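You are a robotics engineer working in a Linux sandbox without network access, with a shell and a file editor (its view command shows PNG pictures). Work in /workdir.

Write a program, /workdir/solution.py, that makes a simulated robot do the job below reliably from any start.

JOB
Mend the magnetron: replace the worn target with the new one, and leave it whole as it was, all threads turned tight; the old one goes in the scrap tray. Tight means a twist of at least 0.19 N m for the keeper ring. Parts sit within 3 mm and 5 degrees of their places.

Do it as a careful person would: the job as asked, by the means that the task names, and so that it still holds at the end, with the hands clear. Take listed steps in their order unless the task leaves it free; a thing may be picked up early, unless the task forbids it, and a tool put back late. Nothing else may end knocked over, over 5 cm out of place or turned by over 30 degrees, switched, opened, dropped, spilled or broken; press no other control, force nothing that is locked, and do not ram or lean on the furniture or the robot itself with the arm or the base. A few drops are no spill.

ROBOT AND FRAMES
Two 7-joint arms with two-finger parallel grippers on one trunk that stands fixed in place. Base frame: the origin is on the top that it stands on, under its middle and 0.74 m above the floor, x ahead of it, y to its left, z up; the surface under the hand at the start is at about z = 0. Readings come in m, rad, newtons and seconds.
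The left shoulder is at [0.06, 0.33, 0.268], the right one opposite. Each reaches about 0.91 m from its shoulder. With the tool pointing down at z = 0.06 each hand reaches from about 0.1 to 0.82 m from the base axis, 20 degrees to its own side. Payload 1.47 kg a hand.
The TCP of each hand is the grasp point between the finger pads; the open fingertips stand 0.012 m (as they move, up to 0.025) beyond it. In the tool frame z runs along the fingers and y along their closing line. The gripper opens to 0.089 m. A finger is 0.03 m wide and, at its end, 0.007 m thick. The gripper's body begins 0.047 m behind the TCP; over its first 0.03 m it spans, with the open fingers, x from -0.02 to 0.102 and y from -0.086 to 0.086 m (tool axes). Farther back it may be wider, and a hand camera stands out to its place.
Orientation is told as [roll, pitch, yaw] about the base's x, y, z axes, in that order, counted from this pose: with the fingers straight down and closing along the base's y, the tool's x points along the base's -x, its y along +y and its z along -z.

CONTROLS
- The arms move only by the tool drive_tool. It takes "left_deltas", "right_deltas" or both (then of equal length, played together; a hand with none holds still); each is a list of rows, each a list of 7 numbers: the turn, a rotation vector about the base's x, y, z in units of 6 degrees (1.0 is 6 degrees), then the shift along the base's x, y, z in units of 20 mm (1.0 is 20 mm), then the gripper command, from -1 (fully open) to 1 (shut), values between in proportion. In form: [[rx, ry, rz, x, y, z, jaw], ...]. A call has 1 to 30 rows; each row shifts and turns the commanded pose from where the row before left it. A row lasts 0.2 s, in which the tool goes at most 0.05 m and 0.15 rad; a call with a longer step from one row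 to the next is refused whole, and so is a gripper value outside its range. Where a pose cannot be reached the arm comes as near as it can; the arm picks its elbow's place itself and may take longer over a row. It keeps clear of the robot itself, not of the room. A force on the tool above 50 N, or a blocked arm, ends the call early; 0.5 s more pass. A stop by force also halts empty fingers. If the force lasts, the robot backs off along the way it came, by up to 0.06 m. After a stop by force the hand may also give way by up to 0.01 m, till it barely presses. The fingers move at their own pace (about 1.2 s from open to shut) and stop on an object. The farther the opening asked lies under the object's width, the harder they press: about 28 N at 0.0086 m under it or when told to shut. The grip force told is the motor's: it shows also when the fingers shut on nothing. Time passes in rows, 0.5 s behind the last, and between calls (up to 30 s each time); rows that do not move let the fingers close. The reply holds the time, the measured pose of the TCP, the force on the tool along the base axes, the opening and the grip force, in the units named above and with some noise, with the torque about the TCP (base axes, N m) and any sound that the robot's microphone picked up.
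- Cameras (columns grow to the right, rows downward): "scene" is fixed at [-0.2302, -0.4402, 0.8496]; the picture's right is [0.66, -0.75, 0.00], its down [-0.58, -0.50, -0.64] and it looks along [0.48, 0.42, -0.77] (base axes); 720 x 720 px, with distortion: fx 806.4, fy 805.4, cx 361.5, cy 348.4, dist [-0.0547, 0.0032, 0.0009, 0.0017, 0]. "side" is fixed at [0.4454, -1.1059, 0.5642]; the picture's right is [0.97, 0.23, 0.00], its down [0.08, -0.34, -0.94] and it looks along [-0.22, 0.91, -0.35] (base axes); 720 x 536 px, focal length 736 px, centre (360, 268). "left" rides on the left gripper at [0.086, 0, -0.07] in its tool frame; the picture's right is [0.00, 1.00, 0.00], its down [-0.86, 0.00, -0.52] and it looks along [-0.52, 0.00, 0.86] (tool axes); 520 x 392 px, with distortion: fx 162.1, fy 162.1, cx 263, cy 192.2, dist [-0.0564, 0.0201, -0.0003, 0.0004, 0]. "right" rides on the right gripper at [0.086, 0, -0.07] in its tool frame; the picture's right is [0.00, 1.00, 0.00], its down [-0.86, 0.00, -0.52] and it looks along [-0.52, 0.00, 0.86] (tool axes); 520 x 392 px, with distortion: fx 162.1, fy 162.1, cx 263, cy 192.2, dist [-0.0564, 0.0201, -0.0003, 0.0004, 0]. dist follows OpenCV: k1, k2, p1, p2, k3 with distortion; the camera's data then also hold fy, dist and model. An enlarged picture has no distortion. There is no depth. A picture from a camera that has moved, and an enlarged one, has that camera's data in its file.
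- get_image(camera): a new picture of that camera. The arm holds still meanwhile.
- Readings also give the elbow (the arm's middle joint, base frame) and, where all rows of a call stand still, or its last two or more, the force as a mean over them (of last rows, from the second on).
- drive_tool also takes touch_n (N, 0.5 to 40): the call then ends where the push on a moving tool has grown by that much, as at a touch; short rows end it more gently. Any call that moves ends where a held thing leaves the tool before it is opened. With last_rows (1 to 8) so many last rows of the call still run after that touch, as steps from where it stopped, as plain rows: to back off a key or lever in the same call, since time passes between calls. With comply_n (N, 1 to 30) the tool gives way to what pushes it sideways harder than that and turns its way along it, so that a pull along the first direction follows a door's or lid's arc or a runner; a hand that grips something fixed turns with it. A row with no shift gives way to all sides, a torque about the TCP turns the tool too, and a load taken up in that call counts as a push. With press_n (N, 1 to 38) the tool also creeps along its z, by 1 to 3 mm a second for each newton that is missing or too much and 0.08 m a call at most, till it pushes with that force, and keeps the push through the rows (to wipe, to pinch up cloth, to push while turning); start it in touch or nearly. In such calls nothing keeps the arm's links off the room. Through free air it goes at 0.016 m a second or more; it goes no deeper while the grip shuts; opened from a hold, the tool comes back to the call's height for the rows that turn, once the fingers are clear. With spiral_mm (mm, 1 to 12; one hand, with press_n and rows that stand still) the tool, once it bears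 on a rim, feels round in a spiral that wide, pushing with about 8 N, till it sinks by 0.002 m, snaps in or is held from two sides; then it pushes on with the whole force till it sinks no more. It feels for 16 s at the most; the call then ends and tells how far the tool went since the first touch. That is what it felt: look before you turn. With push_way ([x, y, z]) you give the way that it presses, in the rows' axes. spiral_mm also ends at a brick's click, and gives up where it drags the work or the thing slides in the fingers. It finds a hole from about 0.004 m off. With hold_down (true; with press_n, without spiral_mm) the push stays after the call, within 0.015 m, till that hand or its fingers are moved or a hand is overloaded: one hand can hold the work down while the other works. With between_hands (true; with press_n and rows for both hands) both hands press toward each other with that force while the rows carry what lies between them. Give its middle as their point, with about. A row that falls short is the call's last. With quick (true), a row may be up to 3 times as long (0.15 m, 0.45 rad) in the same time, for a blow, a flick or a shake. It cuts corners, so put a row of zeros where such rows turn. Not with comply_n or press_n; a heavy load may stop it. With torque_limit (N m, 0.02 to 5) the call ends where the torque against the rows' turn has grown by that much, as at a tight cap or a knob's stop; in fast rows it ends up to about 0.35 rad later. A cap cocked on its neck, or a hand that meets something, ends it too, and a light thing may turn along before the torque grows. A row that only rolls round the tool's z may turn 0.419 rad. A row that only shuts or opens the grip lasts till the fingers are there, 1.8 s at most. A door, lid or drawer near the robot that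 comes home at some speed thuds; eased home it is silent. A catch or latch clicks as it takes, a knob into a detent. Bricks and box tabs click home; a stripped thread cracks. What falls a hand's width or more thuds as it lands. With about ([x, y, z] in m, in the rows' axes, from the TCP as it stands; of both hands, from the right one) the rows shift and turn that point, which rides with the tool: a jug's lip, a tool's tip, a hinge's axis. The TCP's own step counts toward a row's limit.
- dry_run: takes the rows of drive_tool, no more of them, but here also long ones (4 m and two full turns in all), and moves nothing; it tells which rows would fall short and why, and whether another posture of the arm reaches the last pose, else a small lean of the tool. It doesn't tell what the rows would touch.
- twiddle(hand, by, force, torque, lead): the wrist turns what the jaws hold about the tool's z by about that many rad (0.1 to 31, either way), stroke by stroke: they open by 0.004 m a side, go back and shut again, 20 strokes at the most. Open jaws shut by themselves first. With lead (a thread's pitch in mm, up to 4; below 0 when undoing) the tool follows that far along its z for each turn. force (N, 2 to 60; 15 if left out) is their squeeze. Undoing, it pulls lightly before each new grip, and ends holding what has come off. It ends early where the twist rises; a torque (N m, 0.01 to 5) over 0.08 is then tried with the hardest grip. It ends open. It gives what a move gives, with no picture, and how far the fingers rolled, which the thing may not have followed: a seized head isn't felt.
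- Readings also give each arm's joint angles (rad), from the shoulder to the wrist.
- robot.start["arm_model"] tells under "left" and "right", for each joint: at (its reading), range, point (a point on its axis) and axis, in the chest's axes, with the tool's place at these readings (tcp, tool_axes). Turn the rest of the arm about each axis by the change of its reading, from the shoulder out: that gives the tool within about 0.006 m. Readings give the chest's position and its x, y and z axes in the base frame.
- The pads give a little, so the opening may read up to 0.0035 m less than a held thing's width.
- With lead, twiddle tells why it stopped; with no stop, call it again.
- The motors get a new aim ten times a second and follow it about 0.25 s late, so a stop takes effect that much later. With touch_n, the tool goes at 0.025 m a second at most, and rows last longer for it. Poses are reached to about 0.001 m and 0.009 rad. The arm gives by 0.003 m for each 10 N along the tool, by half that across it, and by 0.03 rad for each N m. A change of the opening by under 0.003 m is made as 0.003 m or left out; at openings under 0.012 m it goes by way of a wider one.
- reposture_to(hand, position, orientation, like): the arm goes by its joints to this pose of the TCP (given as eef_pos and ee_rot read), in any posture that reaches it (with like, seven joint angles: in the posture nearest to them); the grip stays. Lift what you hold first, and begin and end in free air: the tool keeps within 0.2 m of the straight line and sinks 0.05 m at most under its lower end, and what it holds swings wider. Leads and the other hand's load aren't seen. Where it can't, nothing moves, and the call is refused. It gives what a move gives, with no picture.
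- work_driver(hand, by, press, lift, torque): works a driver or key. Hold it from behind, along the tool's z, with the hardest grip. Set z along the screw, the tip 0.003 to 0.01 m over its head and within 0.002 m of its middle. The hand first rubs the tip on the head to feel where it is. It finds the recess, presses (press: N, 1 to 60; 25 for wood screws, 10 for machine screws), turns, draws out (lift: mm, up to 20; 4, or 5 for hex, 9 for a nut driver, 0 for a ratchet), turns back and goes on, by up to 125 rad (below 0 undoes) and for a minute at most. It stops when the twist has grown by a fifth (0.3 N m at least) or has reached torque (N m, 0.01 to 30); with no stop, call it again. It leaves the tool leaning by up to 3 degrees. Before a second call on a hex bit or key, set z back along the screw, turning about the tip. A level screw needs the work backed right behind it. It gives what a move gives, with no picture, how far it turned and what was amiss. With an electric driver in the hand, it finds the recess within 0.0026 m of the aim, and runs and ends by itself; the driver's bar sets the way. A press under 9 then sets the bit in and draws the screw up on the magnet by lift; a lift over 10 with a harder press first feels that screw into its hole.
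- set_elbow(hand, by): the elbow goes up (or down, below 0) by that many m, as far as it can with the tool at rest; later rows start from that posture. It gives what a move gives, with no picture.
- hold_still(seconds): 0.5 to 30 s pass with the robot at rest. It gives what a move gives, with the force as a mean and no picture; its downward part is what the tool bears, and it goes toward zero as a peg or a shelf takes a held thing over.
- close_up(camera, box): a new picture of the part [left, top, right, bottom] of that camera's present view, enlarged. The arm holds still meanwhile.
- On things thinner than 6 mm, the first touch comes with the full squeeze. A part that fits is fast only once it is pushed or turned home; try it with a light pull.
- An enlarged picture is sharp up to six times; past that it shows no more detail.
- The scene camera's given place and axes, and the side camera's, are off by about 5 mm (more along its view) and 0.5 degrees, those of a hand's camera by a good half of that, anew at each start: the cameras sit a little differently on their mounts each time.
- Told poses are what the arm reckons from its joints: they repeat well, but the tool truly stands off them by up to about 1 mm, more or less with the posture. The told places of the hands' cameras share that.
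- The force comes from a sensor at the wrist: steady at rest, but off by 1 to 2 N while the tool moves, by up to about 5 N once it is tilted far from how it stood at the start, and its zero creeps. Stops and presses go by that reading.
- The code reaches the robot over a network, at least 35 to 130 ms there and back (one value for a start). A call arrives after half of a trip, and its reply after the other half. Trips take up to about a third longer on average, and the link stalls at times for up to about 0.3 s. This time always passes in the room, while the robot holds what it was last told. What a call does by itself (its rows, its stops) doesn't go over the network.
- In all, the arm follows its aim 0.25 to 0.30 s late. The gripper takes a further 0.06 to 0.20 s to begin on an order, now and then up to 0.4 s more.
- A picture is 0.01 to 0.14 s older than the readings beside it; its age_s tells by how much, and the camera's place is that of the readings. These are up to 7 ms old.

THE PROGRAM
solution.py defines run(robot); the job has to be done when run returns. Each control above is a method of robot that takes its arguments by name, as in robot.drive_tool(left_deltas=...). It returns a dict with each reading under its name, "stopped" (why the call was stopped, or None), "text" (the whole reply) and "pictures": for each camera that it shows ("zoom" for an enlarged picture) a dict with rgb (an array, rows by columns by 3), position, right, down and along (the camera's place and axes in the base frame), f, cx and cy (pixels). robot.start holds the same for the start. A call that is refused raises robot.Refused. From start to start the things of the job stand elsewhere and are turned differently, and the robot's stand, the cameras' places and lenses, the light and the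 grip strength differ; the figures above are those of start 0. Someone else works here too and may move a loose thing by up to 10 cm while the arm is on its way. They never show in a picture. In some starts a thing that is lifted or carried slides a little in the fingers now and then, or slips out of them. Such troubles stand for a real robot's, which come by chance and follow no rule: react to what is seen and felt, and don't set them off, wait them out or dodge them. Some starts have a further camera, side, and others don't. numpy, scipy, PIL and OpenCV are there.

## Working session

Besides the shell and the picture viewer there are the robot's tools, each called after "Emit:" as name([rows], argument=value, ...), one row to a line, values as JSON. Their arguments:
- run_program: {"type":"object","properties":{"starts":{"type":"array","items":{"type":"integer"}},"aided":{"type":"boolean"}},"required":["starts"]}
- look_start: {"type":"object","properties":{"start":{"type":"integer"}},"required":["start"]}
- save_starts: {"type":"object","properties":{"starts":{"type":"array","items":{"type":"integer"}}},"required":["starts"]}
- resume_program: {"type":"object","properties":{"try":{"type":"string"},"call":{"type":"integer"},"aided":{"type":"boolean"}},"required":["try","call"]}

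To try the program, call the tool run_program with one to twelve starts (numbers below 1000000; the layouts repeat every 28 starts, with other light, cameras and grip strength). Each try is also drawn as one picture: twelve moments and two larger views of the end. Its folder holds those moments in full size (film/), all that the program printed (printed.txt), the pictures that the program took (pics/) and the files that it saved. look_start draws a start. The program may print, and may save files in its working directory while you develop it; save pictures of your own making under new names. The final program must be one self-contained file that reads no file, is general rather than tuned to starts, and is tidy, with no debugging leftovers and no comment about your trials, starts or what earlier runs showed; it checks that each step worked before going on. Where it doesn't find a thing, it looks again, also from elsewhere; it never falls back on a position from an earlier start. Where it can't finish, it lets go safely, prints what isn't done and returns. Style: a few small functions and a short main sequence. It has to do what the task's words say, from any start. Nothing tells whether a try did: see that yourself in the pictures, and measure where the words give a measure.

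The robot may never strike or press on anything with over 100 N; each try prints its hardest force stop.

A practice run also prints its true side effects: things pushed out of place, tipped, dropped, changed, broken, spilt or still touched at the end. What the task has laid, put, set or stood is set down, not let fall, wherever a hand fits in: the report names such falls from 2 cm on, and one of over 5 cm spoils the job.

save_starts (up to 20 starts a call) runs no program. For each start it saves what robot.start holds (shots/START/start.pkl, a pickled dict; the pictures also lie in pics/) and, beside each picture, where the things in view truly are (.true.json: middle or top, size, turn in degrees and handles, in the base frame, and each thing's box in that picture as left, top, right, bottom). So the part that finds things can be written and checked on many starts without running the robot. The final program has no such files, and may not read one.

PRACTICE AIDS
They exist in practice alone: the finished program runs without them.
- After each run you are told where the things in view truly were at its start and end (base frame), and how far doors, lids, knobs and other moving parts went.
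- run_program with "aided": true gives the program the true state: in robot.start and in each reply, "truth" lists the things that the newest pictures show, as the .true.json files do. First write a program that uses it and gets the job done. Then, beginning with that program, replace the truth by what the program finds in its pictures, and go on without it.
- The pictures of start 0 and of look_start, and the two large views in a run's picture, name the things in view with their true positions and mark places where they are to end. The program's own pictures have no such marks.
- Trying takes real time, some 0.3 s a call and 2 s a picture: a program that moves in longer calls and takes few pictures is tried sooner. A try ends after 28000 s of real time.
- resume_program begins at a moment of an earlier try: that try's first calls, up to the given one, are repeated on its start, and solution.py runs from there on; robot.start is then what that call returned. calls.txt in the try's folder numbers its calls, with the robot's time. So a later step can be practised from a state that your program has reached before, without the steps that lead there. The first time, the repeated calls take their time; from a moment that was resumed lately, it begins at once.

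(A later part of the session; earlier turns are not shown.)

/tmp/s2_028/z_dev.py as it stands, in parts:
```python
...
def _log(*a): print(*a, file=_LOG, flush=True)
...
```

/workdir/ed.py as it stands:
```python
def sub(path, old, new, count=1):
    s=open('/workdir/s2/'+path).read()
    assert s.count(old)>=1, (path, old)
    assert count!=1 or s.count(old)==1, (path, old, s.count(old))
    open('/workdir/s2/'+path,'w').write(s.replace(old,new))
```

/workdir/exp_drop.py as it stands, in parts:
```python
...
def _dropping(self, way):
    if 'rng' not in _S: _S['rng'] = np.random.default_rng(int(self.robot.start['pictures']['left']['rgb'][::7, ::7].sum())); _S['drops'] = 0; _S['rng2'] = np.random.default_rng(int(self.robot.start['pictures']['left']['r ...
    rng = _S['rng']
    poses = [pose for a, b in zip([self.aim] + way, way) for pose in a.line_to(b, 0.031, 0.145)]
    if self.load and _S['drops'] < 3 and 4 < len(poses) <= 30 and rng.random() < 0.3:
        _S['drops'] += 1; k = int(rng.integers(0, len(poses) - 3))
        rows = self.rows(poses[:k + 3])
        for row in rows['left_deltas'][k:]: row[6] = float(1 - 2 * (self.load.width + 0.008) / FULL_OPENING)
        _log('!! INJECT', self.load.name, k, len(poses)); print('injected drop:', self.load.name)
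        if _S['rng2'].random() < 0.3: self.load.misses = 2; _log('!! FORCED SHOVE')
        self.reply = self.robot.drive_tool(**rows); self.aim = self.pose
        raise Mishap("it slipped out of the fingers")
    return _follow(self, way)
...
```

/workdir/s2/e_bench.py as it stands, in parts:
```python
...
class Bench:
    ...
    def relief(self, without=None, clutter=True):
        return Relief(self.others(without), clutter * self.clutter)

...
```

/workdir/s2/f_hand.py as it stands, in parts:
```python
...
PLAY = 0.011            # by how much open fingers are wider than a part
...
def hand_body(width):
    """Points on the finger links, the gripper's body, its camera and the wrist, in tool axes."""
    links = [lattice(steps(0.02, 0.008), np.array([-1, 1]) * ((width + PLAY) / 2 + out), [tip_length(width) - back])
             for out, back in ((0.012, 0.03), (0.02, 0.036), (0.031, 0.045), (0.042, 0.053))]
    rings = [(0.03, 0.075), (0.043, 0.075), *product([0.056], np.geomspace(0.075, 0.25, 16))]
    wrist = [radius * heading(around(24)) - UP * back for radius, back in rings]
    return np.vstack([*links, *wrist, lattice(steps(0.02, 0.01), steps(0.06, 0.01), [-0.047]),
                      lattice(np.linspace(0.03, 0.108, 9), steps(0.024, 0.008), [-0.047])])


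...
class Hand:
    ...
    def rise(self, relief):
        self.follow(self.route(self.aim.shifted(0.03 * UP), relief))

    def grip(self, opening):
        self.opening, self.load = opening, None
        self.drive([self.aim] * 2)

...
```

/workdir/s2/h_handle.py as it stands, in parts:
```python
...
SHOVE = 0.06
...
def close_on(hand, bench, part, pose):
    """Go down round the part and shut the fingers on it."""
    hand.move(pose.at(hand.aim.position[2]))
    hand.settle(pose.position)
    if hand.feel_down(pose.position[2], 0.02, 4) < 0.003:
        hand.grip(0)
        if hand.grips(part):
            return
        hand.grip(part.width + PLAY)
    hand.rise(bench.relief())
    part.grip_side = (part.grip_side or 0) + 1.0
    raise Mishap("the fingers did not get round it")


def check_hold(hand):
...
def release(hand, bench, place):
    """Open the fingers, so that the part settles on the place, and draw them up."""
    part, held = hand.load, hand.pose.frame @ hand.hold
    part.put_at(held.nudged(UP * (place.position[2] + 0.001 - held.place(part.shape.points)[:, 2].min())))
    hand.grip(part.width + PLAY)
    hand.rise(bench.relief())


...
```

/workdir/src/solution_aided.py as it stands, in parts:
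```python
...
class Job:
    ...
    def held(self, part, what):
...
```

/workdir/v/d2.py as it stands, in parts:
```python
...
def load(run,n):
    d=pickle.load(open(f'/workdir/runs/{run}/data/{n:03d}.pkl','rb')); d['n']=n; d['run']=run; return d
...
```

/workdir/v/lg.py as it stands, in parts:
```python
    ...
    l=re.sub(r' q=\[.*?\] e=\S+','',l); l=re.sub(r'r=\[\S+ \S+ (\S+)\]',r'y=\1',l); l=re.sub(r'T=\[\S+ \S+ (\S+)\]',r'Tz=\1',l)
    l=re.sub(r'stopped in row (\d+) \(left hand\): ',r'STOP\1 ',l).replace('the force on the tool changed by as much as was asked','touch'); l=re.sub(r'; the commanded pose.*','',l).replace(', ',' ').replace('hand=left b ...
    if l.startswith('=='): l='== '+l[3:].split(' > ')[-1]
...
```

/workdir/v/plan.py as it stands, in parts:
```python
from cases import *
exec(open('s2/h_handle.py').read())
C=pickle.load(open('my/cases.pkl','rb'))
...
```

Emit:
run_program(starts=[188,194,196,130], aided=true)

```text
start 188: the program ran to its end; ended at 505 s after 231 calls; force stops 0; side effects: none; picture: runs/031_start188/film.png
truly, at the start (base frame, m): new target middle [0.112, 0.123, 0.029], turned -69.0 degrees; chimney middle [0.26, 0.23, 0.087], turned -90.0 degrees; ground shield middle [0.26, 0.23, 0.057], turned -90.0 degrees; shutter middle [0.26, 0.205, 0.116], turned -90.0 degrees; head scrap top [0.265, 0.43, 0.004], turned -90.0 degrees; leaflet middle [0.452, 0.245, 0.133], turned -89.0 degrees; scrap tray middle [0.265, 0.43, 0.013], turned -90.0 degrees; target stand middle [0.112, 0.123, 0.013], turned -69.0 degrees; glove box middle [0.565, 0.65, 0.035], turned -86.0 degrees
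truly, at the end (base frame, m): new target middle [0.112, 0.123, 0.029], turned -69.0 degrees; chimney middle [0.26, 0.23, 0.087], turned -90.0 degrees; ground shield middle [0.26, 0.23, 0.057], turned -90.0 degrees; shutter middle [0.26, 0.205, 0.116], turned -90.0 degrees; head scrap top [0.265, 0.43, 0.004], turned -90.0 degrees; leaflet middle [0.452, 0.245, 0.133], turned -89.0 degrees; target stand middle [0.112, 0.123, 0.013], turned -69.0 degrees; scrap tray middle [0.265, 0.43, 0.013], turned -90.0 degrees
tilt 2.83
shutter: it has to be set upright first
shutter: the hand cannot get there
shutter: the hand cannot get there
shutter back

start 194: the program ran to its end; ended at 486 s after 213 calls; force stops 0; side effects: none; picture: runs/031_start194/film.png
truly, at the start (base frame, m): new target middle [0.093, -0.137, 0.029], turned -69.0 degrees; chimney middle [0.21, 0.03, 0.087], turned -90.0 degrees; ground shield middle [0.21, 0.03, 0.057], turned -90.0 degrees; shutter middle [0.21, 0.005, 0.116], turned -90.0 degrees; head scrap top [0.215, 0.23, 0.004], turned -90.0 degrees; leaflet middle [0.528, 0.028, 0.133], turned -93.0 degrees; scrap tray middle [0.215, 0.23, 0.013], turned -90.0 degrees; glove box middle [0.515, 0.45, 0.035], turned -86.0 degrees
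truly, at the end (base frame, m): new target middle [0.093, -0.137, 0.029], turned -69.0 degrees; chimney middle [0.21, 0.03, 0.087], turned -90.0 degrees; ground shield middle [0.21, 0.03, 0.057], turned -90.0 degrees; shutter middle [0.21, 0.005, 0.116], turned -90.0 degrees; head scrap top [0.215, 0.23, 0.004], turned -90.0 degrees; target stand middle [0.093, -0.137, 0.013], turned -69.0 degrees; scrap tray middle [0.215, 0.23, 0.013], turned -90.0 degrees; leaflet middle [0.528, 0.028, 0.133], turned -93.0 degrees
tilt 2.82
shutter: it has to be set upright first
shutter: the hand cannot get there
shutter: the hand cannot get there
shutter back

start 196: the program ran to its end; ended at 832 s after 359 calls; force stops 0; side effects: none; picture: runs/031_start196/film.png
truly, at the start (base frame, m): new target middle [0.067, -0.162, 0.029], turned -67.0 degrees; chimney middle [0.21, -0.02, 0.087], turned -90.0 degrees; ground shield middle [0.21, -0.02, 0.057], turned -90.0 degrees; shutter middle [0.21, -0.045, 0.116], turned -90.0 degrees; head scrap top [0.215, 0.18, 0.004], turned -90.0 degrees; leaflet middle [0.502, -0.114, 0.133], turned -93.0 degrees; scrap tray middle [0.215, 0.18, 0.013], turned -90.0 degrees; glove box middle [0.515, 0.4, 0.035], turned -86.0 degrees
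truly, at the end (base frame, m): new target middle [0.067, -0.162, 0.029], turned -67.0 degrees; chimney middle [0.21, -0.02, 0.087], turned -90.0 degrees; ground shield middle [0.21, -0.02, 0.057], turned -90.0 degrees; shutter middle [0.21, -0.045, 0.116], turned -90.0 degrees; head scrap top [0.215, 0.18, 0.004], turned -90.0 degrees; target stand middle [0.067, -0.162, 0.013], turned -67.0 degrees; scrap tray middle [0.215, 0.18, 0.013], turned -90.0 degrees; leaflet middle [0.535, -0.123, 0.133], turned -94.0 degrees
tilt 2.82
shutter: it has to be set upright first
shutter: the hand cannot get there
shutter: the hand cannot get there
shutter: it has to be set upright first
shutter: the hand cannot get there
shutter: the hand cannot get there
shutter: it has to be set upright first
shutter: the hand cannot get there
shutter: the hand cannot get there
shutter back

start 130: the program ran to its end; ended at 512 s after 230 calls; force stops 0; side effects: none; picture: runs/031_start130/film.png
truly, at the start (base frame, m): new target middle [0.312, -0.235, 0.029], turned -73.0 degrees; chimney middle [0.21, -0.12, 0.087], turned -90.0 degrees; ground shield middle [0.21, -0.12, 0.057], turned -90.0 degrees; shutter middle [0.21, -0.145, 0.116], turned -90.0 degrees; head scrap top [0.215, 0.08, 0.004], turned -90.0 degrees; leaflet middle [0.519, -0.087, 0.133], turned -86.0 degrees; target stand middle [0.312, -0.235, 0.013], turned -73.0 degrees; scrap tray middle [0.215, 0.08, 0.013], turned -90.0 degrees
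truly, at the end (base frame, m): new target middle [0.312, -0.235, 0.029], turned -73.0 degrees; chimney middle [0.21, -0.12, 0.087], turned -90.0 degrees; ground shield middle [0.21, -0.12, 0.057], turned -90.0 degrees; shutter middle [0.21, -0.145, 0.116], turned -90.0 degrees; head scrap top [0.215, 0.08, 0.004], turned -90.0 degrees; target stand middle [0.312, -0.235, 0.013], turned -73.0 degrees; scrap tray middle [0.215, 0.08, 0.013], turned -90.0 degrees; leaflet middle [0.519, -0.087, 0.133], turned -86.0 degrees
tilt 2.83
shutter: it has to be set upright first
shutter: the hand cannot get there
shutter: the hand cannot get there
shutter back
```

```bash
cd /workdir; sed -n '/PHASE 1/,$p' runs/031_start196/log.txt | grep -E "^(!! (pick|put|fit)|-> |chose|measure)|stopped|heard|== .* release|dry|drive" | grep -v -E "of (143|21) at" | sed -E 's/== .* > /== /; s/ mount.*//; s/ q=\[.*\] e=\S+//; s/ T=\[[^]]*\]//; s/stopped in row/STOP/; s/ d=\(.*\| true/ true/' | awk '/^measure/{n++; if(n>1)next} !/^measure/{n=0} {print}' | cut -c1-150 | head -48
```

```text
   dry left hand would fall short: row 3, 4, 5, 6, 7, 8, 9, 10, 11 (row 3: the arm would meet the robot's body; short by 0.002 m and 0.07 rad; no clea
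   dry left hand would fall short: row 3, 4, 5, 6, 7, 8, 9, 10, 11 (row 3: the arm would meet the robot's body; short by 0.001 m and 0.052 rad; no cle
   dry left hand would fall short: row 3, 4, 5, 6, 7, 8, 9, 10, 11 (row 3: the arm would meet the robot's body; short by 0.001 m and 0.052 rad; no cle
   dry left hand would fall short: row 8, 9, 10, 11 (row 8: the arm would meet the robot's body; short by 0.003 m and 0.087 rad; no clear posture reac
   dry left hand would fall short: row 3, 4, 5, 6, 7, 8, 9, 10 (row 3: the arm would meet the robot's body; short by 0.002 m and 0.07 rad; another pos
   dry left hand would fall short: row 4, 5, 6, 7, 8, 9, 10, 11, 12 (row 4: the arm would meet the robot's body; short by 0.007 m and 0.262 rad; no cl
   dry left hand would fall short: row 8, 9, 10, 11 (row 8: the arm would meet the robot's body; short by 0.003 m and 0.07 rad; no clear posture reach
   dry left hand would fall short: row 3, 4, 5, 6, 7, 8, 9, 10 (row 3: the arm would meet the robot's body; short by 0.001 m and 0.052 rad; another po
   #130 268.4 drive 17 p=[0.204, -0.2429, 0.08] r=[-0.052, -0.6, 2.732] F=[-0.5, 1.8, 0.1] w=0.0357 g=0.1  
chose cost 9.30 strain 0.07 of 104 at [ 0.2042 -0.2425  0.0406] yaw 2.72 lean [ 0.05 -0.6   0.  ] [ 1.571 -0.6    0.   ]
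measure shutter: [194.0 -236.8 31.8] tilt 161.8 turn 136.6 s=0.83 true [0.226, -0.251, 0.005] z[-0.028, 0.037] yaw 156.0 tilt 162
   #132 269.6 drive 1 p=[0.2032, -0.2419, 0.0808] r=[-0.052, -0.599, 2.73] F=[-0.5, 1.7, 0.2] w=0.0357 g=0.0  
   #133 270.6 drive 2 p=[0.2041, -0.2412, 0.0805] r=[-0.052, -0.599, 2.73] F=[-0.4, 1.6, 0.2] w=0.0357 g=0.1  
   #134 271.6 drive 2 p=[0.2039, -0.2427, 0.0808] r=[-0.052, -0.599, 2.73] F=[-0.3, 1.9, 0.3] w=0.0357 g=0.0  
   #135 272.6 drive 2 p=[0.2043, -0.2411, 0.0809] r=[-0.052, -0.599, 2.73] F=[-0.3, 1.8, 0.3] w=0.0357 g=0.1  
   #136 273.6 drive 2 p=[0.2036, -0.2426, 0.0807] r=[-0.052, -0.599, 2.73] F=[-0.5, 1.9, 0.3] w=0.0357 g=0.1  
   #137 276.3 drive 10 p=[0.2037, -0.2425, 0.041] r=[-0.052, -0.599, 2.73] F=[-0.4, 1.9, 0.6] w=0.0357 g=0.1 touch_n=4 
   #138 277.9 drive 2 p=[0.2037, -0.2426, 0.0412] r=[-0.061, -0.595, 2.735] F=[-0.5, 1.9, 0.8] w=0.0258 g=27.6  
   #139 280.1 drive 8 p=[0.2036, -0.2424, 0.0723] r=[-0.061, -0.595, 2.735] F=[-0.4, 1.8, -0.7] w=0.0258 g=27.7  
measure shutter: [193.7 -236.7 63.3] tilt 161.9 turn 138.0 s=0.72 true [0.226, -0.251, 0.036] z[0.004, 0.068] yaw 156.0 tilt 162
!! fit Mishap it has to be set upright first
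   #144 288.9 drive 27 p=[0.2424, -0.2131, 0.0598] r=[0.0, 1.101, 0.968] F=[0.1, 2.2, 0.5] w=0.0258 g=28.0  
chose cost 5.45 strain 0.02 of 94 at [ 0.2427 -0.2134  0.0262] yaw 0.97 lean [-0.   1.1 -0. ] 1.1
measure shutter: [235.7 -222.6 50.6] tilt 100.7 turn 55.5 s=0.69 true [0.224, -0.24, 0.088] z[0.032, 0.143] yaw 56.0 tilt 101
   #146 290.1 drive 1 p=[0.2438, -0.2117, 0.0591] r=[0.002, 1.101, 0.97] F=[-0.2, 2.2, 0.1] w=0.0258 g=27.8  
   #147 291.1 drive 2 p=[0.2436, -0.2132, 0.0587] r=[0.002, 1.101, 0.97] F=[0.2, 2.3, 0.2] w=0.0258 g=27.8  
   #148 292.1 drive 2 p=[0.2435, -0.2131, 0.0588] r=[0.002, 1.101, 0.97] F=[0.1, 2.3, 0.1] w=0.0258 g=27.7  
   #149 293.1 drive 2 p=[0.2443, -0.2126, 0.0596] r=[0.002, 1.101, 0.97] F=[0.0, 2.5, 0.1] w=0.0258 g=27.9  
   #150 294.1 drive 2 p=[0.2437, -0.2118, 0.0595] r=[0.002, 1.101, 0.97] F=[0.3, 2.4, 0.2] w=0.0258 g=28.3  
   #151 298.7 drive 19 p=[0.2439, -0.2124, 0.0252] r=[0.0, 1.103, 0.971] F=[-0.1, 2.0, 1.8] w=0.0258 g=28.3 touch_n=4 STOP 19 (left hand): the force o
== release [255.2 -267.2 0.0] tilt 0.0 turn 138.0
   #152 299.9 drive 2 p=[0.2439, -0.2124, 0.0252] r=[0.0, 1.103, 0.969] F=[-0.1, 2.3, 1.3] w=0.0354 g=0.0  
   #153 302.0 drive 7 p=[0.2439, -0.2125, 0.1415] r=[0.0, 1.103, 0.97] F=[-0.1, 2.3, 1.0] w=0.0354 g=0.0  
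!! pick Mishap the hand cannot get there
!! fit Mishap the hand cannot get there
!! pick Mishap the hand cannot get there
!! fit Mishap the hand cannot get there
   #155 306.3 drive 13 p=[0.245, -0.2047, 0.2103] r=[0.0, 0.002, 0.65] F=[0.0, 0.4, 0.5] w=0.0887 g=0.0  
   #159 310.7 drive 11 p=[0.2248, -0.2393, 0.21] r=[-0.002, 0.0, 1.852] F=[0.0, 0.3, 0.2] w=0.0887 g=0.1  
   #163 315.0 drive 11 p=[0.2253, -0.2391, 0.2104] r=[0.0, -0.004, 3.051] F=[-0.1, 0.1, 0.5] w=0.0887 g=0.1  
   #166 347.4 drive 8 p=[0.1805, -0.1971, 0.1145] r=[-0.002, 0.0, 2.691] F=[-0.2, 0.3, 0.2] w=0.0887 g=0.0  
   #169 351.2 drive 15 p=[0.2006, -0.1619, 0.1155] r=[-0.004, -0.002, 0.89] F=[0.2, 0.0, 0.1] w=0.0887 g=0.1  
measure shutter: [165.8 -228.5 31.0] tilt 162.9 turn -117.0 s=0.78 true [0.181, -0.198, 0.005] z[-0.026, 0.035] yaw -116.0 tilt 162
-> examine [165.8 -228.5 31.0] tilt 162.9 turn -117.0 s=0.78
   #172 368.1 drive 22 p=[0.17, -0.1795, 0.0727] r=[-0.001, -0.002, -2.62] F=[0.1, -0.1, 0.0] w=0.0887 g=0.0  
chose cost 0.30 strain 0.04 of 571 at [ 0.1706 -0.1797  0.0432] yaw 3.67 lean [ 0.  0. -0.]
   #173 370.4 drive 2 p=[0.17, -0.1795, 0.0728] r=[-0.001, -0.002, -2.62] F=[0.0, 0.1, 0.0] w=0.0 g=21.8  
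   #174 372.6 drive 8 p=[0.1701, -0.1791, 0.0424] r=[-0.003, -0.002, -2.62] F=[-0.3, 0.1, 0.0] w=0.0 g=21.5 touch_n=4 
```

```bash
cd /workdir; python - <<'E'
import pickle,glob
last=None
for f in sorted(glob.glob('runs/031_start196/data/*.pkl')):
    d=pickle.load(open(f,'rb'))
    for t in d['truth'] or []:
        if t['name']=='leaflet':
            if t['centre']!=last: print(f[-7:],t['centre'],t['yaw'],t.get('size'),'prev seen',prev if last else '')
            last=t['centre']; prev=f[-7:]
E
grep -n -E "^chose| pic " runs/031_start196/log.txt | grep -v -E "of (143|21) at" | grep -A1 chose | grep -v "^--" | paste - - | sed -E 's/strain//; s/  +/ /g' | cut -c1-150
```

```text
001.pkl [0.502, -0.114, 0.133] -93.0 [0.42, 0.193, 0.265] prev seen 
043.pkl [0.512, -0.119, 0.133] -93.0 [0.42, 0.193, 0.265] prev seen 042.pkl
044.pkl [0.535, -0.123, 0.133] -94.0 [0.42, 0.193, 0.265] prev seen 043.pkl
85:chose cost 1.15 0.02 of 112 at [ 0.225 -0.0854 0.1371] yaw 3.14 lean [-0. -0.6 -0. ] [ 3.142 -0.6 0. ]	86: #45 pic 12
103:chose cost 0.73 0.02 of 147 at [ 0.2082 -0.1955 0.0386] yaw 0.88 lean [-0.01 1.1 -0. ] 1.4	105: #58 pic 14
154:chose cost 3.16 0.83 of 29 at [ 0.194 -0.2035 0.0326] yaw 0.96 lean [ 0.23 -0.08 -0. ] [ 3.142 -0.08 -0.011]	155: #86 pic 20
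171:chose cost 1.28 0.02 of 92 at [ 0.2125 -0.1944 0.0247] yaw 0.79 lean [0. 1.1 0. ] 1.1	173: #98 pic 22
230:chose cost 9.30 0.07 of 104 at [ 0.2042 -0.2425 0.0406] yaw 2.72 lean [ 0.05 -0.6 0. ] [ 1.571 -0.6 0. ]	231: #131 pic 28
253:chose cost 5.45 0.02 of 94 at [ 0.2427 -0.2134 0.0262] yaw 0.97 lean [-0. 1.1 -0. ] 1.1	255: #145 pic 30
323:chose cost 0.30 0.04 of 571 at [ 0.1706 -0.1797 0.0432] yaw 3.67 lean [ 0. 0. -0.]	333: #180 pic 36
365:chose cost 9.10 0.88 of 99 at [ 0.1936 -0.2591 0.04 ] yaw 4.25 lean [-0.05 -0.6 -0. ] [ 1.571 -0.6 0. ]	366: #197 pic 41
389:chose cost 6.05 0.02 of 93 at [ 0.2439 -0.2149 0.0257] yaw 0.93 lean [-0. 1.1 -0. ] 1.1	391: #212 pic 43
458:chose cost 0.25 0.03 of 616 at [ 0.2094 -0.1685 0.0371] yaw 3.14 lean [ 0. 0. -0.]	468: #246 pic 49
498:chose cost 8.26 0.44 of 116 at [ 0.2188 -0.2921 0.044 ] yaw 1.78 lean [-0.06 -0.16 -0. ] [ 4.712 -0.16 0. ]	499: #261 pic 54
521:chose cost 3.94 0.41 of 208 at [ 0.2427 -0.2059 0.0985] yaw 1.09 lean [-0. 1.4 -0. ] 1.4	523: #275 pic 56
586:chose cost 0.30 0.00 of 122 at [ 0.2505 -0.2174 0.0266] yaw 2.09 lean [0. 0. 0.]	596: #305 pic 62
626:chose cost 0.16 0.00 of 93 at [ 0.3292 -0.1787 0.0416] yaw 1.97 lean [0. 0. 0.] [0. 0. 0.]	627: #320 pic 67
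643:chose cost 0.00 0.04 of 3 at [ 0.2102 -0.0855 0.1433] yaw 0.01 lean [ 0. -0. 0.] 1.4	645: #332 pic 69
```

```bash
cd /workdir; python - <<'E'
from ed import sub
sub('f_hand.py','np.geomspace(0.075, 0.25, 16)','np.geomspace(0.075, 0.33, 20)')
sub('h_handle.py','''    hand.grip(part.width + PLAY)
    hand.rise(bench.relief())


def park''','''    hand.grip(part.width + PLAY)
    hand.rise(bench.relief())
    part.lost = np.sin(held.tilt) > 0.3


def park''')
sub('h_handle.py','"""Open the fingers, so that the part settles on the place, and draw them up."""','"""Open the fingers, so that the part settles on the place, and draw them up. On a slant it may go anywhere."""')
s=open('exp_drop.py').read()
s=s.replace("        if _S['rng2'].random() < 0.3: self.load.misses = 2; _log('!! FORCED SHOVE')\n","")
open('exp_drop.py','w').write(s)
E
sh build2.sh dev exp_drop.py; rm -rf /tmp/s2_032; cp -r s2 /tmp/s2_032; df -h /workdir | tail -1
```

```text
1536 solution.py
/dev/vda        252G  9.7G   72G  12% /
```

Emit:
run_program(starts=[224,226,228,230,233,235,237,240,242,244,246,249], aided=true)

```text
start 224: the program ran to its end; ended at 1954 s after 1026 calls; force stops 0; side effects: none; picture: runs/032_start224/film.png
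truly, at the start (base frame, m): new target middle [0.067, -0.162, 0.029], turned -67.0 degrees; chimney middle [0.21, -0.02, 0.087], turned -90.0 degrees; ground shield middle [0.21, -0.02, 0.057], turned -90.0 degrees; shutter middle [0.21, -0.045, 0.116], turned -90.0 degrees; head scrap top [0.215, 0.18, 0.004], turned -90.0 degrees; leaflet middle [0.502, -0.114, 0.133], turned -93.0 degrees; scrap tray middle [0.215, 0.18, 0.013], turned -90.0 degrees; glove box middle [0.515, 0.4, 0.035], turned -86.0 degrees
truly, at the end (base frame, m): new target middle [0.21, -0.02, 0.063], turned -70.0 degrees; chimney middle [0.21, -0.02, 0.087], turned -40.0 degrees; keeper ring middle [0.21, -0.02, 0.062], turned 47.0 degrees; ground shield middle [0.21, -0.02, 0.057], turned -96.0 degrees; shutter middle [0.21, -0.045, 0.116], turned -90.0 degrees; worn target middle [0.216, 0.181, 0.007], turned 129.0 degrees; head scrap top [0.214, 0.18, 0.004], turned -90.0 degrees; target stand middle [0.067, -0.162, 0.013], turned -67.0 degrees; scrap tray middle [0.214, 0.18, 0.013], turned -90.0 degrees; leaflet middle [0.502, -0.114, 0.133], turned -93.0 degrees
injected drop: shutter
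shutter: it slipped out of the fingers
injected drop: chimney
chimney: it slipped out of the fingers
injected drop: ground shield
ground shield: it slipped out of the fingers
keeper ring: it slipped out of the fingers
worn target: the hand cannot get there
worn target: the hand cannot get there
keeper ring: it slipped out of the fingers
The magnetron is mended.

start 226: the program ran to its end; ended at 950 s after 610 calls; force stops 0; side effects: none; picture: runs/032_start226/film.png
truly, at the start (base frame, m): new target middle [0.07, -0.175, 0.029], turned -68.0 degrees; chimney middle [0.21, -0.02, 0.087], turned -90.0 degrees; ground shield middle [0.21, -0.02, 0.057], turned -90.0 degrees; shutter middle [0.21, -0.045, 0.116], turned -90.0 degrees; head scrap top [0.215, 0.18, 0.004], turned -90.0 degrees; leaflet middle [0.505, -0.057, 0.133], turned -103.0 degrees; scrap tray middle [0.215, 0.18, 0.013], turned -90.0 degrees
truly, at the end (base frame, m): new target middle [0.21, -0.02, 0.063], turned -67.0 degrees; chimney middle [0.211, -0.02, 0.087], turned -90.0 degrees; ground shield middle [0.21, -0.02, 0.057], turned -89.0 degrees; shutter middle [0.21, -0.045, 0.116], turned -90.0 degrees; worn target middle [0.215, 0.18, 0.007], turned -133.0 degrees; head scrap top [0.215, 0.18, 0.004], turned -90.0 degrees; target stand middle [0.07, -0.175, 0.013], turned -68.0 degrees; leaflet middle [0.505, -0.057, 0.133], turned -103.0 degrees; scrap tray middle [0.215, 0.18, 0.013], turned -90.0 degrees
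injected drop: keeper ring
keeper ring: it slipped out of the fingers
injected drop: worn target
worn target: it slipped out of the fingers
injected drop: worn target
worn target: it slipped out of the fingers
The magnetron is mended.

start 228: the program ran to its end; ended at 677 s after 322 calls; force stops 0; side effects: none; picture: runs/032_start228/film.png
truly, at the start (base frame, m): new target middle [0.309, -0.196, 0.029], turned -99.0 degrees; chimney middle [0.21, -0.12, 0.087], turned -90.0 degrees; ground shield middle [0.21, -0.12, 0.057], turned -90.0 degrees; shutter middle [0.21, -0.145, 0.116], turned -90.0 degrees; head scrap top [0.215, 0.08, 0.004], turned -90.0 degrees; leaflet middle [0.505, -0.276, 0.133], turned -88.0 degrees; target stand middle [0.309, -0.196, 0.013], turned -99.0 degrees; glove box middle [0.515, 0.3, 0.035], turned -86.0 degrees; wash bottle middle [0.517, -0.686, 0.115], turned 60.0 degrees; scrap tray middle [0.215, 0.08, 0.013], turned -90.0 degrees
truly, at the end (base frame, m): new target middle [0.309, -0.196, 0.029], turned -99.0 degrees; chimney middle [0.335, 0.03, 0.012], turned -90.0 degrees; keeper ring middle [0.21, -0.12, 0.062], turned -90.0 degrees; ground shield middle [0.179, -0.481, 0.03], turned -121.0 degrees; shutter middle [0.401, 0.094, 0.015], turned -90.0 degrees; worn target middle [0.21, -0.12, 0.063], turned -90.0 degrees; head scrap top [0.215, 0.08, 0.004], turned -90.0 degrees; target stand middle [0.309, -0.196, 0.013], turned -99.0 degrees; leaflet middle [0.505, -0.276, 0.133], turned -88.0 degrees; scrap tray middle [0.215, 0.08, 0.013], turned -90.0 degrees
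injected drop: ground shield
ground shield: it slipped out of the fingers
Stopped: the ground shield was not found. Not done: take off the ground shield; unscrew the keeper ring; scrap the worn target; fit the new target; screw on the keeper ring; press on the ground shield; fit the chimney; press on the shutter

start 230: the program ran to its end; ended at 1156 s after 677 calls; force stops 0; side effects: none; picture: runs/032_start230/film.png
truly, at the start (base frame, m): new target middle [0.157, 0.172, 0.029], turned -115.0 degrees; chimney middle [0.26, 0.23, 0.087], turned -90.0 degrees; ground shield middle [0.26, 0.23, 0.057], turned -90.0 degrees; shutter middle [0.26, 0.205, 0.116], turned -90.0 degrees; head scrap top [0.265, 0.43, 0.004], turned -90.0 degrees; leaflet middle [0.497, 0.24, 0.133], turned -100.0 degrees; scrap tray middle [0.265, 0.43, 0.013], turned -90.0 degrees; glove box middle [0.565, 0.65, 0.035], turned -86.0 degrees; wash bottle middle [0.567, -0.336, 0.115], turned 60.0 degrees; target stand middle [0.157, 0.172, 0.013], turned -115.0 degrees
truly, at the end (base frame, m): new target middle [0.26, 0.23, 0.063], turned -115.0 degrees; chimney middle [0.26, 0.23, 0.087], turned -90.0 degrees; ground shield middle [0.26, 0.23, 0.057], turned 4.0 degrees; shutter middle [0.26, 0.205, 0.116], turned -90.0 degrees; worn target middle [0.267, 0.429, 0.007], turned -85.0 degrees; head scrap top [0.265, 0.43, 0.004], turned -90.0 degrees; target stand middle [0.157, 0.172, 0.013], turned -115.0 degrees; leaflet middle [0.497, 0.24, 0.133], turned -100.0 degrees; scrap tray middle [0.265, 0.43, 0.013], turned -90.0 degrees
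injected drop: chimney
chimney: it slipped out of the fingers
injected drop: ground shield
ground shield: it slipped out of the fingers
injected drop: worn target
worn target: it slipped out of the fingers
ground shield: it has to be set upright first
shutter: it slipped out of the fingers
The magnetron is mended.

start 233: the program ran to its end; ended at 696 s after 326 calls; force stops 0; side effects: head chimney on the floor; picture: runs/032_start233/film.png
truly, at the start (base frame, m): new target middle [0.132, -0.033, 0.029], turned -85.0 degrees; chimney middle [0.26, 0.13, 0.087], turned -90.0 degrees; ground shield middle [0.26, 0.13, 0.057], turned -90.0 degrees; shutter middle [0.26, 0.105, 0.116], turned -90.0 degrees; head scrap top [0.265, 0.33, 0.004], turned -90.0 degrees; leaflet middle [0.528, 0.098, 0.133], turned -85.0 degrees; glove box middle [0.565, 0.55, 0.035], turned -86.0 degrees; target stand middle [0.132, -0.033, 0.013], turned -85.0 degrees; scrap tray middle [0.265, 0.33, 0.013], turned -90.0 degrees
truly, at the end (base frame, m): new target middle [0.132, -0.033, 0.029], turned -85.0 degrees; chimney middle [-1.12, 0.578, -0.728], turned 72.0 degrees; keeper ring middle [0.26, 0.13, 0.062], turned -90.0 degrees; ground shield middle [0.26, 0.13, 0.057], turned -90.0 degrees; shutter middle [0.275, -0.091, 0.015], turned -90.0 degrees; worn target middle [0.26, 0.13, 0.063], turned -90.0 degrees; head scrap top [0.265, 0.33, 0.004], turned -90.0 degrees; scrap tray middle [0.265, 0.33, 0.013], turned -90.0 degrees; leaflet middle [0.528, 0.098, 0.133], turned -85.0 degrees; glove box middle [0.565, 0.55, 0.035], turned -86.0 degrees
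injected drop: chimney
chimney: it slipped out of the fingers
Stopped: the chimney was not found. Not done: take off the chimney; take off the ground shield; unscrew the keeper ring; scrap the worn target; fit the new target; screw on the keeper ring; press on the ground shield; fit the chimney; press on the shutter

start 235: the program ran to its end; ended at 1379 s after 772 calls; force stops 0; side effects: none; picture: runs/032_start235/film.png
truly, at the start (base frame, m): new target middle [0.077, -0.121, 0.029], turned -111.0 degrees; chimney middle [0.21, -0.07, 0.087], turned -90.0 degrees; ground shield middle [0.21, -0.07, 0.057], turned -90.0 degrees; shutter middle [0.21, -0.095, 0.116], turned -90.0 degrees; head scrap top [0.215, 0.13, 0.004], turned -90.0 degrees; leaflet middle [0.445, -0.259, 0.133], turned -107.0 degrees; scrap tray middle [0.215, 0.13, 0.013], turned -90.0 degrees; glove box middle [0.515, 0.35, 0.035], turned -86.0 degrees
truly, at the end (base frame, m): new target middle [0.21, -0.07, 0.063], turned -147.0 degrees; chimney middle [0.21, -0.071, 0.087], turned -90.0 degrees; keeper ring middle [0.21, -0.07, 0.062], turned -70.0 degrees; ground shield middle [0.21, -0.07, 0.057], turned -90.0 degrees; shutter middle [0.21, -0.095, 0.116], turned -90.0 degrees; worn target middle [0.215, 0.131, 0.007], turned -90.0 degrees; head scrap top [0.215, 0.13, 0.004], turned -90.0 degrees; target stand middle [0.077, -0.122, 0.013], turned -111.0 degrees; leaflet middle [0.445, -0.259, 0.133], turned -107.0 degrees; scrap tray middle [0.215, 0.13, 0.013], turned -90.0 degrees
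injected drop: new target
new target: it slipped out of the fingers
injected drop: keeper ring
keeper ring: it slipped out of the fingers
injected drop: keeper ring
keeper ring: it slipped out of the fingers
keeper ring: it has to be set upright first
keeper ring: it has to be set upright first
keeper ring: it has to be set upright first
keeper ring: it has to be set upright first
The magnetron is mended.

start 237: the program ran to its end; ended at 1169 s after 649 calls; force stops 0; side effects: none; picture: runs/032_start237/film.png
truly, at the start (base frame, m): new target middle [0.127, 0.042, 0.029], turned -73.0 degrees; chimney middle [0.26, 0.13, 0.087], turned -90.0 degrees; ground shield middle [0.26, 0.13, 0.057], turned -90.0 degrees; shutter middle [0.26, 0.105, 0.116], turned -90.0 degrees; head scrap top [0.265, 0.33, 0.004], turned -90.0 degrees; leaflet middle [0.501, 0.073, 0.133], turned -72.0 degrees; glove box middle [0.565, 0.55, 0.035], turned -86.0 degrees; scrap tray middle [0.265, 0.33, 0.013], turned -90.0 degrees; target stand middle [0.127, 0.042, 0.013], turned -73.0 degrees
truly, at the end (base frame, m): new target middle [0.26, 0.13, 0.063], turned 109.0 degrees; chimney middle [0.26, 0.13, 0.087], turned -89.0 degrees; ground shield middle [0.26, 0.13, 0.057], turned -89.0 degrees; shutter middle [0.26, 0.105, 0.116], turned -90.0 degrees; worn target middle [0.266, 0.33, 0.007], turned -90.0 degrees; head scrap top [0.265, 0.33, 0.004], turned -90.0 degrees; target stand middle [0.127, 0.042, 0.013], turned -73.0 degrees; leaflet middle [0.502, 0.073, 0.133], turned -72.0 degrees; scrap tray middle [0.265, 0.33, 0.013], turned -90.0 degrees
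injected drop: shutter
shutter: it slipped out of the fingers
injected drop: new target
new target: it slipped out of the fingers
injected drop: ground shield
ground shield: it slipped out of the fingers
The magnetron is mended.

start 240: the program ran to its end; ended at 1066 s after 644 calls; force stops 0; side effects: none; picture: runs/032_start240/film.png
truly, at the start (base frame, m): new target middle [0.207, -0.378, 0.029], turned -82.0 degrees; chimney middle [0.16, -0.17, 0.087], turned -90.0 degrees; ground shield middle [0.16, -0.17, 0.057], turned -90.0 degrees; shutter middle [0.16, -0.195, 0.116], turned -90.0 degrees; head scrap top [0.165, 0.03, 0.004], turned -90.0 degrees; leaflet middle [0.355, -0.364, 0.133], turned -90.0 degrees; target stand middle [0.207, -0.378, 0.013], turned -82.0 degrees; scrap tray middle [0.165, 0.03, 0.013], turned -90.0 degrees; glove box middle [0.465, 0.25, 0.035], turned -86.0 degrees
truly, at the end (base frame, m): new target middle [0.16, -0.17, 0.063], turned 10.0 degrees; chimney middle [0.16, -0.17, 0.087], turned -110.0 degrees; ground shield middle [0.16, -0.17, 0.057], turned -89.0 degrees; shutter middle [0.16, -0.195, 0.116], turned -90.0 degrees; worn target middle [0.167, 0.028, 0.007], turned -89.0 degrees; head scrap top [0.165, 0.031, 0.004], turned -90.0 degrees; leaflet middle [0.355, -0.364, 0.133], turned -90.0 degrees; target stand middle [0.207, -0.378, 0.013], turned -82.0 degrees; scrap tray middle [0.165, 0.031, 0.013], turned -90.0 degrees
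injected drop: chimney
chimney: it slipped out of the fingers
injected drop: chimney
chimney: it slipped out of the fingers
injected drop: keeper ring
keeper ring: it slipped out of the fingers
keeper ring: it slipped out of the fingers
The magnetron is mended.

start 242: the program ran to its end; ended at 1206 s after 708 calls; force stops 0; side effects: none; picture: runs/032_start242/film.png
truly, at the start (base frame, m): new target middle [0.312, -0.235, 0.029], turned -73.0 degrees; chimney middle [0.21, -0.12, 0.087], turned -90.0 degrees; ground shield middle [0.21, -0.12, 0.057], turned -90.0 degrees; shutter middle [0.21, -0.145, 0.116], turned -90.0 degrees; leaflet middle [0.519, -0.088, 0.133], turned -86.0 degrees; wash bottle middle [0.517, -0.686, 0.115], turned 60.0 degrees; target stand middle [0.312, -0.235, 0.013], turned -73.0 degrees; glove box middle [0.515, 0.3, 0.035], turned -86.0 degrees; scrap tray middle [0.215, 0.08, 0.013], turned -90.0 degrees
truly, at the end (base frame, m): new target middle [0.21, -0.12, 0.063], turned -74.0 degrees; chimney middle [0.21, -0.12, 0.087], turned -89.0 degrees; ground shield middle [0.21, -0.12, 0.057], turned -143.0 degrees; shutter middle [0.21, -0.146, 0.116], turned -91.0 degrees; worn target middle [0.217, 0.078, 0.007], turned -94.0 degrees; head scrap top [0.215, 0.08, 0.004], turned -90.0 degrees; target stand middle [0.312, -0.235, 0.013], turned -73.0 degrees; scrap tray middle [0.215, 0.08, 0.013], turned -90.0 degrees; leaflet middle [0.519, -0.088, 0.133], turned -86.0 degrees
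injected drop: shutter
shutter: it slipped out of the fingers
injected drop: ground shield
ground shield: it slipped out of the fingers
injected drop: keeper ring
keeper ring: it slipped out of the fingers
ground shield: it has to be set upright first
ground shield: it slipped out of the fingers
The magnetron is mended.

start 244: the program ran to its end; ended at 1294 s after 740 calls; force stops 0; side effects: none; picture: runs/032_start244/film.png
truly, at the start (base frame, m): new target middle [0.112, 0.123, 0.029], turned -69.0 degrees; chimney middle [0.26, 0.23, 0.087], turned -90.0 degrees; ground shield middle [0.26, 0.23, 0.057], turned -90.0 degrees; shutter middle [0.26, 0.205, 0.116], turned -90.0 degrees; head scrap top [0.265, 0.43, 0.004], turned -90.0 degrees; leaflet middle [0.452, 0.245, 0.133], turned -89.0 degrees; scrap tray middle [0.265, 0.43, 0.013], turned -90.0 degrees; target stand middle [0.112, 0.123, 0.013], turned -69.0 degrees
truly, at the end (base frame, m): new target middle [0.26, 0.23, 0.063], turned -71.0 degrees; chimney middle [0.26, 0.23, 0.087], turned -95.0 degrees; keeper ring middle [0.26, 0.23, 0.062], turned -111.0 degrees; ground shield middle [0.26, 0.23, 0.057], turned -100.0 degrees; shutter middle [0.26, 0.205, 0.116], turned -90.0 degrees; worn target middle [0.267, 0.428, 0.007], turned -110.0 degrees; head scrap top [0.265, 0.43, 0.004], turned -90.0 degrees; leaflet middle [0.452, 0.245, 0.133], turned -89.0 degrees; target stand middle [0.112, 0.123, 0.013], turned -69.0 degrees; scrap tray middle [0.265, 0.43, 0.013], turned -90.0 degrees
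injected drop: shutter
shutter: it slipped out of the fingers
injected drop: keeper ring
keeper ring: it slipped out of the fingers
injected drop: keeper ring
keeper ring: it slipped out of the fingers
chimney: it slipped out of the fingers
The magnetron is mended.

start 246: the program ran to its end; ended at 788 s after 506 calls; force stops 0; side effects: none; picture: runs/032_start246/film.png
truly, at the start (base frame, m): new target middle [0.219, 0.087, 0.029], turned -83.0 degrees; chimney middle [0.26, 0.23, 0.087], turned -90.0 degrees; ground shield middle [0.26, 0.23, 0.057], turned -90.0 degrees; shutter middle [0.26, 0.205, 0.116], turned -90.0 degrees; head scrap top [0.265, 0.43, 0.004], turned -90.0 degrees; leaflet middle [0.512, 0.023, 0.133], turned -70.0 degrees; target stand middle [0.219, 0.087, 0.013], turned -83.0 degrees; scrap tray middle [0.265, 0.43, 0.013], turned -90.0 degrees
truly, at the end (base frame, m): new target middle [0.26, 0.23, 0.063], turned -84.0 degrees; chimney middle [0.26, 0.23, 0.087], turned -90.0 degrees; ground shield middle [0.26, 0.23, 0.057], turned -90.0 degrees; shutter middle [0.26, 0.205, 0.116], turned -90.0 degrees; worn target middle [0.267, 0.429, 0.007], turned -90.0 degrees; head scrap top [0.265, 0.43, 0.004], turned -90.0 degrees; target stand middle [0.219, 0.087, 0.013], turned -83.0 degrees; scrap tray middle [0.265, 0.43, 0.013], turned -90.0 degrees; leaflet middle [0.512, 0.023, 0.133], turned -70.0 degrees
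The magnetron is mended.

start 249: the program ran to its end; ended at 1253 s after 801 calls; force stops 0; side effects: none; picture: runs/032_start249/film.png
truly, at the start (base frame, m): new target middle [0.173, -0.001, 0.029], turned -100.0 degrees; chimney middle [0.26, 0.13, 0.087], turned -90.0 degrees; ground shield middle [0.26, 0.13, 0.057], turned -90.0 degrees; shutter middle [0.26, 0.105, 0.116], turned -90.0 degrees; head scrap top [0.265, 0.33, 0.004], turned -90.0 degrees; leaflet middle [0.5, -0.004, 0.133], turned -71.0 degrees; glove box middle [0.565, 0.55, 0.035], turned -86.0 degrees; scrap tray middle [0.265, 0.33, 0.013], turned -90.0 degrees; target stand middle [0.173, -0.001, 0.013], turned -100.0 degrees
truly, at the end (base frame, m): new target middle [0.26, 0.13, 0.063], turned -91.0 degrees; chimney middle [0.26, 0.129, 0.087], turned -90.0 degrees; ground shield middle [0.26, 0.13, 0.057], turned 158.0 degrees; shutter middle [0.26, 0.105, 0.116], turned -90.0 degrees; worn target middle [0.266, 0.328, 0.007], turned -90.0 degrees; head scrap top [0.265, 0.33, 0.004], turned -90.0 degrees; target stand middle [0.173, -0.001, 0.013], turned -100.0 degrees; leaflet middle [0.5, -0.004, 0.133], turned -71.0 degrees; scrap tray middle [0.265, 0.33, 0.013], turned -90.0 degrees
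injected drop: ground shield
ground shield: it slipped out of the fingers
injected drop: new target
new target: it slipped out of the fingers
new target: it does not sit in its place
new target: it does not sit in its place
new target: it does not sit in its place
new target: it does not sit in its place
new target: it does not sit in its place
new target: it does not sit in its place
injected drop: ground shield
ground shield: it slipped out of the fingers
ground shield: it has to be set upright first
The magnetron is mended.
```

```bash
cd /workdir && ls && cat build2.sh && wc -l s2/*.py && ls runs | tail -15
```

```text
__pycache__
build.sh
build2.sh
dv.py
ed.py
exp.py
exp_drop.py
exp_inv.py
exp_lean.py
exp_side.py
ik.py
last.sh
lay.py
lib.py
mont.py
my
pics
rmap.py
runs
s2
shots
show.py
solution.py
src
start0
summ.py
t_mask.py
tile.py
v
# build2.sh [dev]
cd /workdir; cat s2/[a-i]_*.py > solution.py; [ "$1" = dev ] && cat s2/z_dev.py >> solution.py; [ -n "$2" ] && cat "$2" >> solution.py; python -m py_compile solution.py; wc -l solution.py
  107 s2/a_head.py
  108 s2/b_shapes.py
  171 s2/c_sight.py
   74 s2/d_things.py
  160 s2/e_bench.py
  243 s2/f_hand.py
  172 s2/g_find.py
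  214 s2/h_handle.py
  194 s2/i_steps.py
   77 s2/z_dev.py
 1520 total
031_start188
031_start194
031_start196
032_start224
032_start226
032_start228
032_start230
032_start233
032_start235
032_start237
032_start240
032_start242
032_start244
032_start246
032_start249
```

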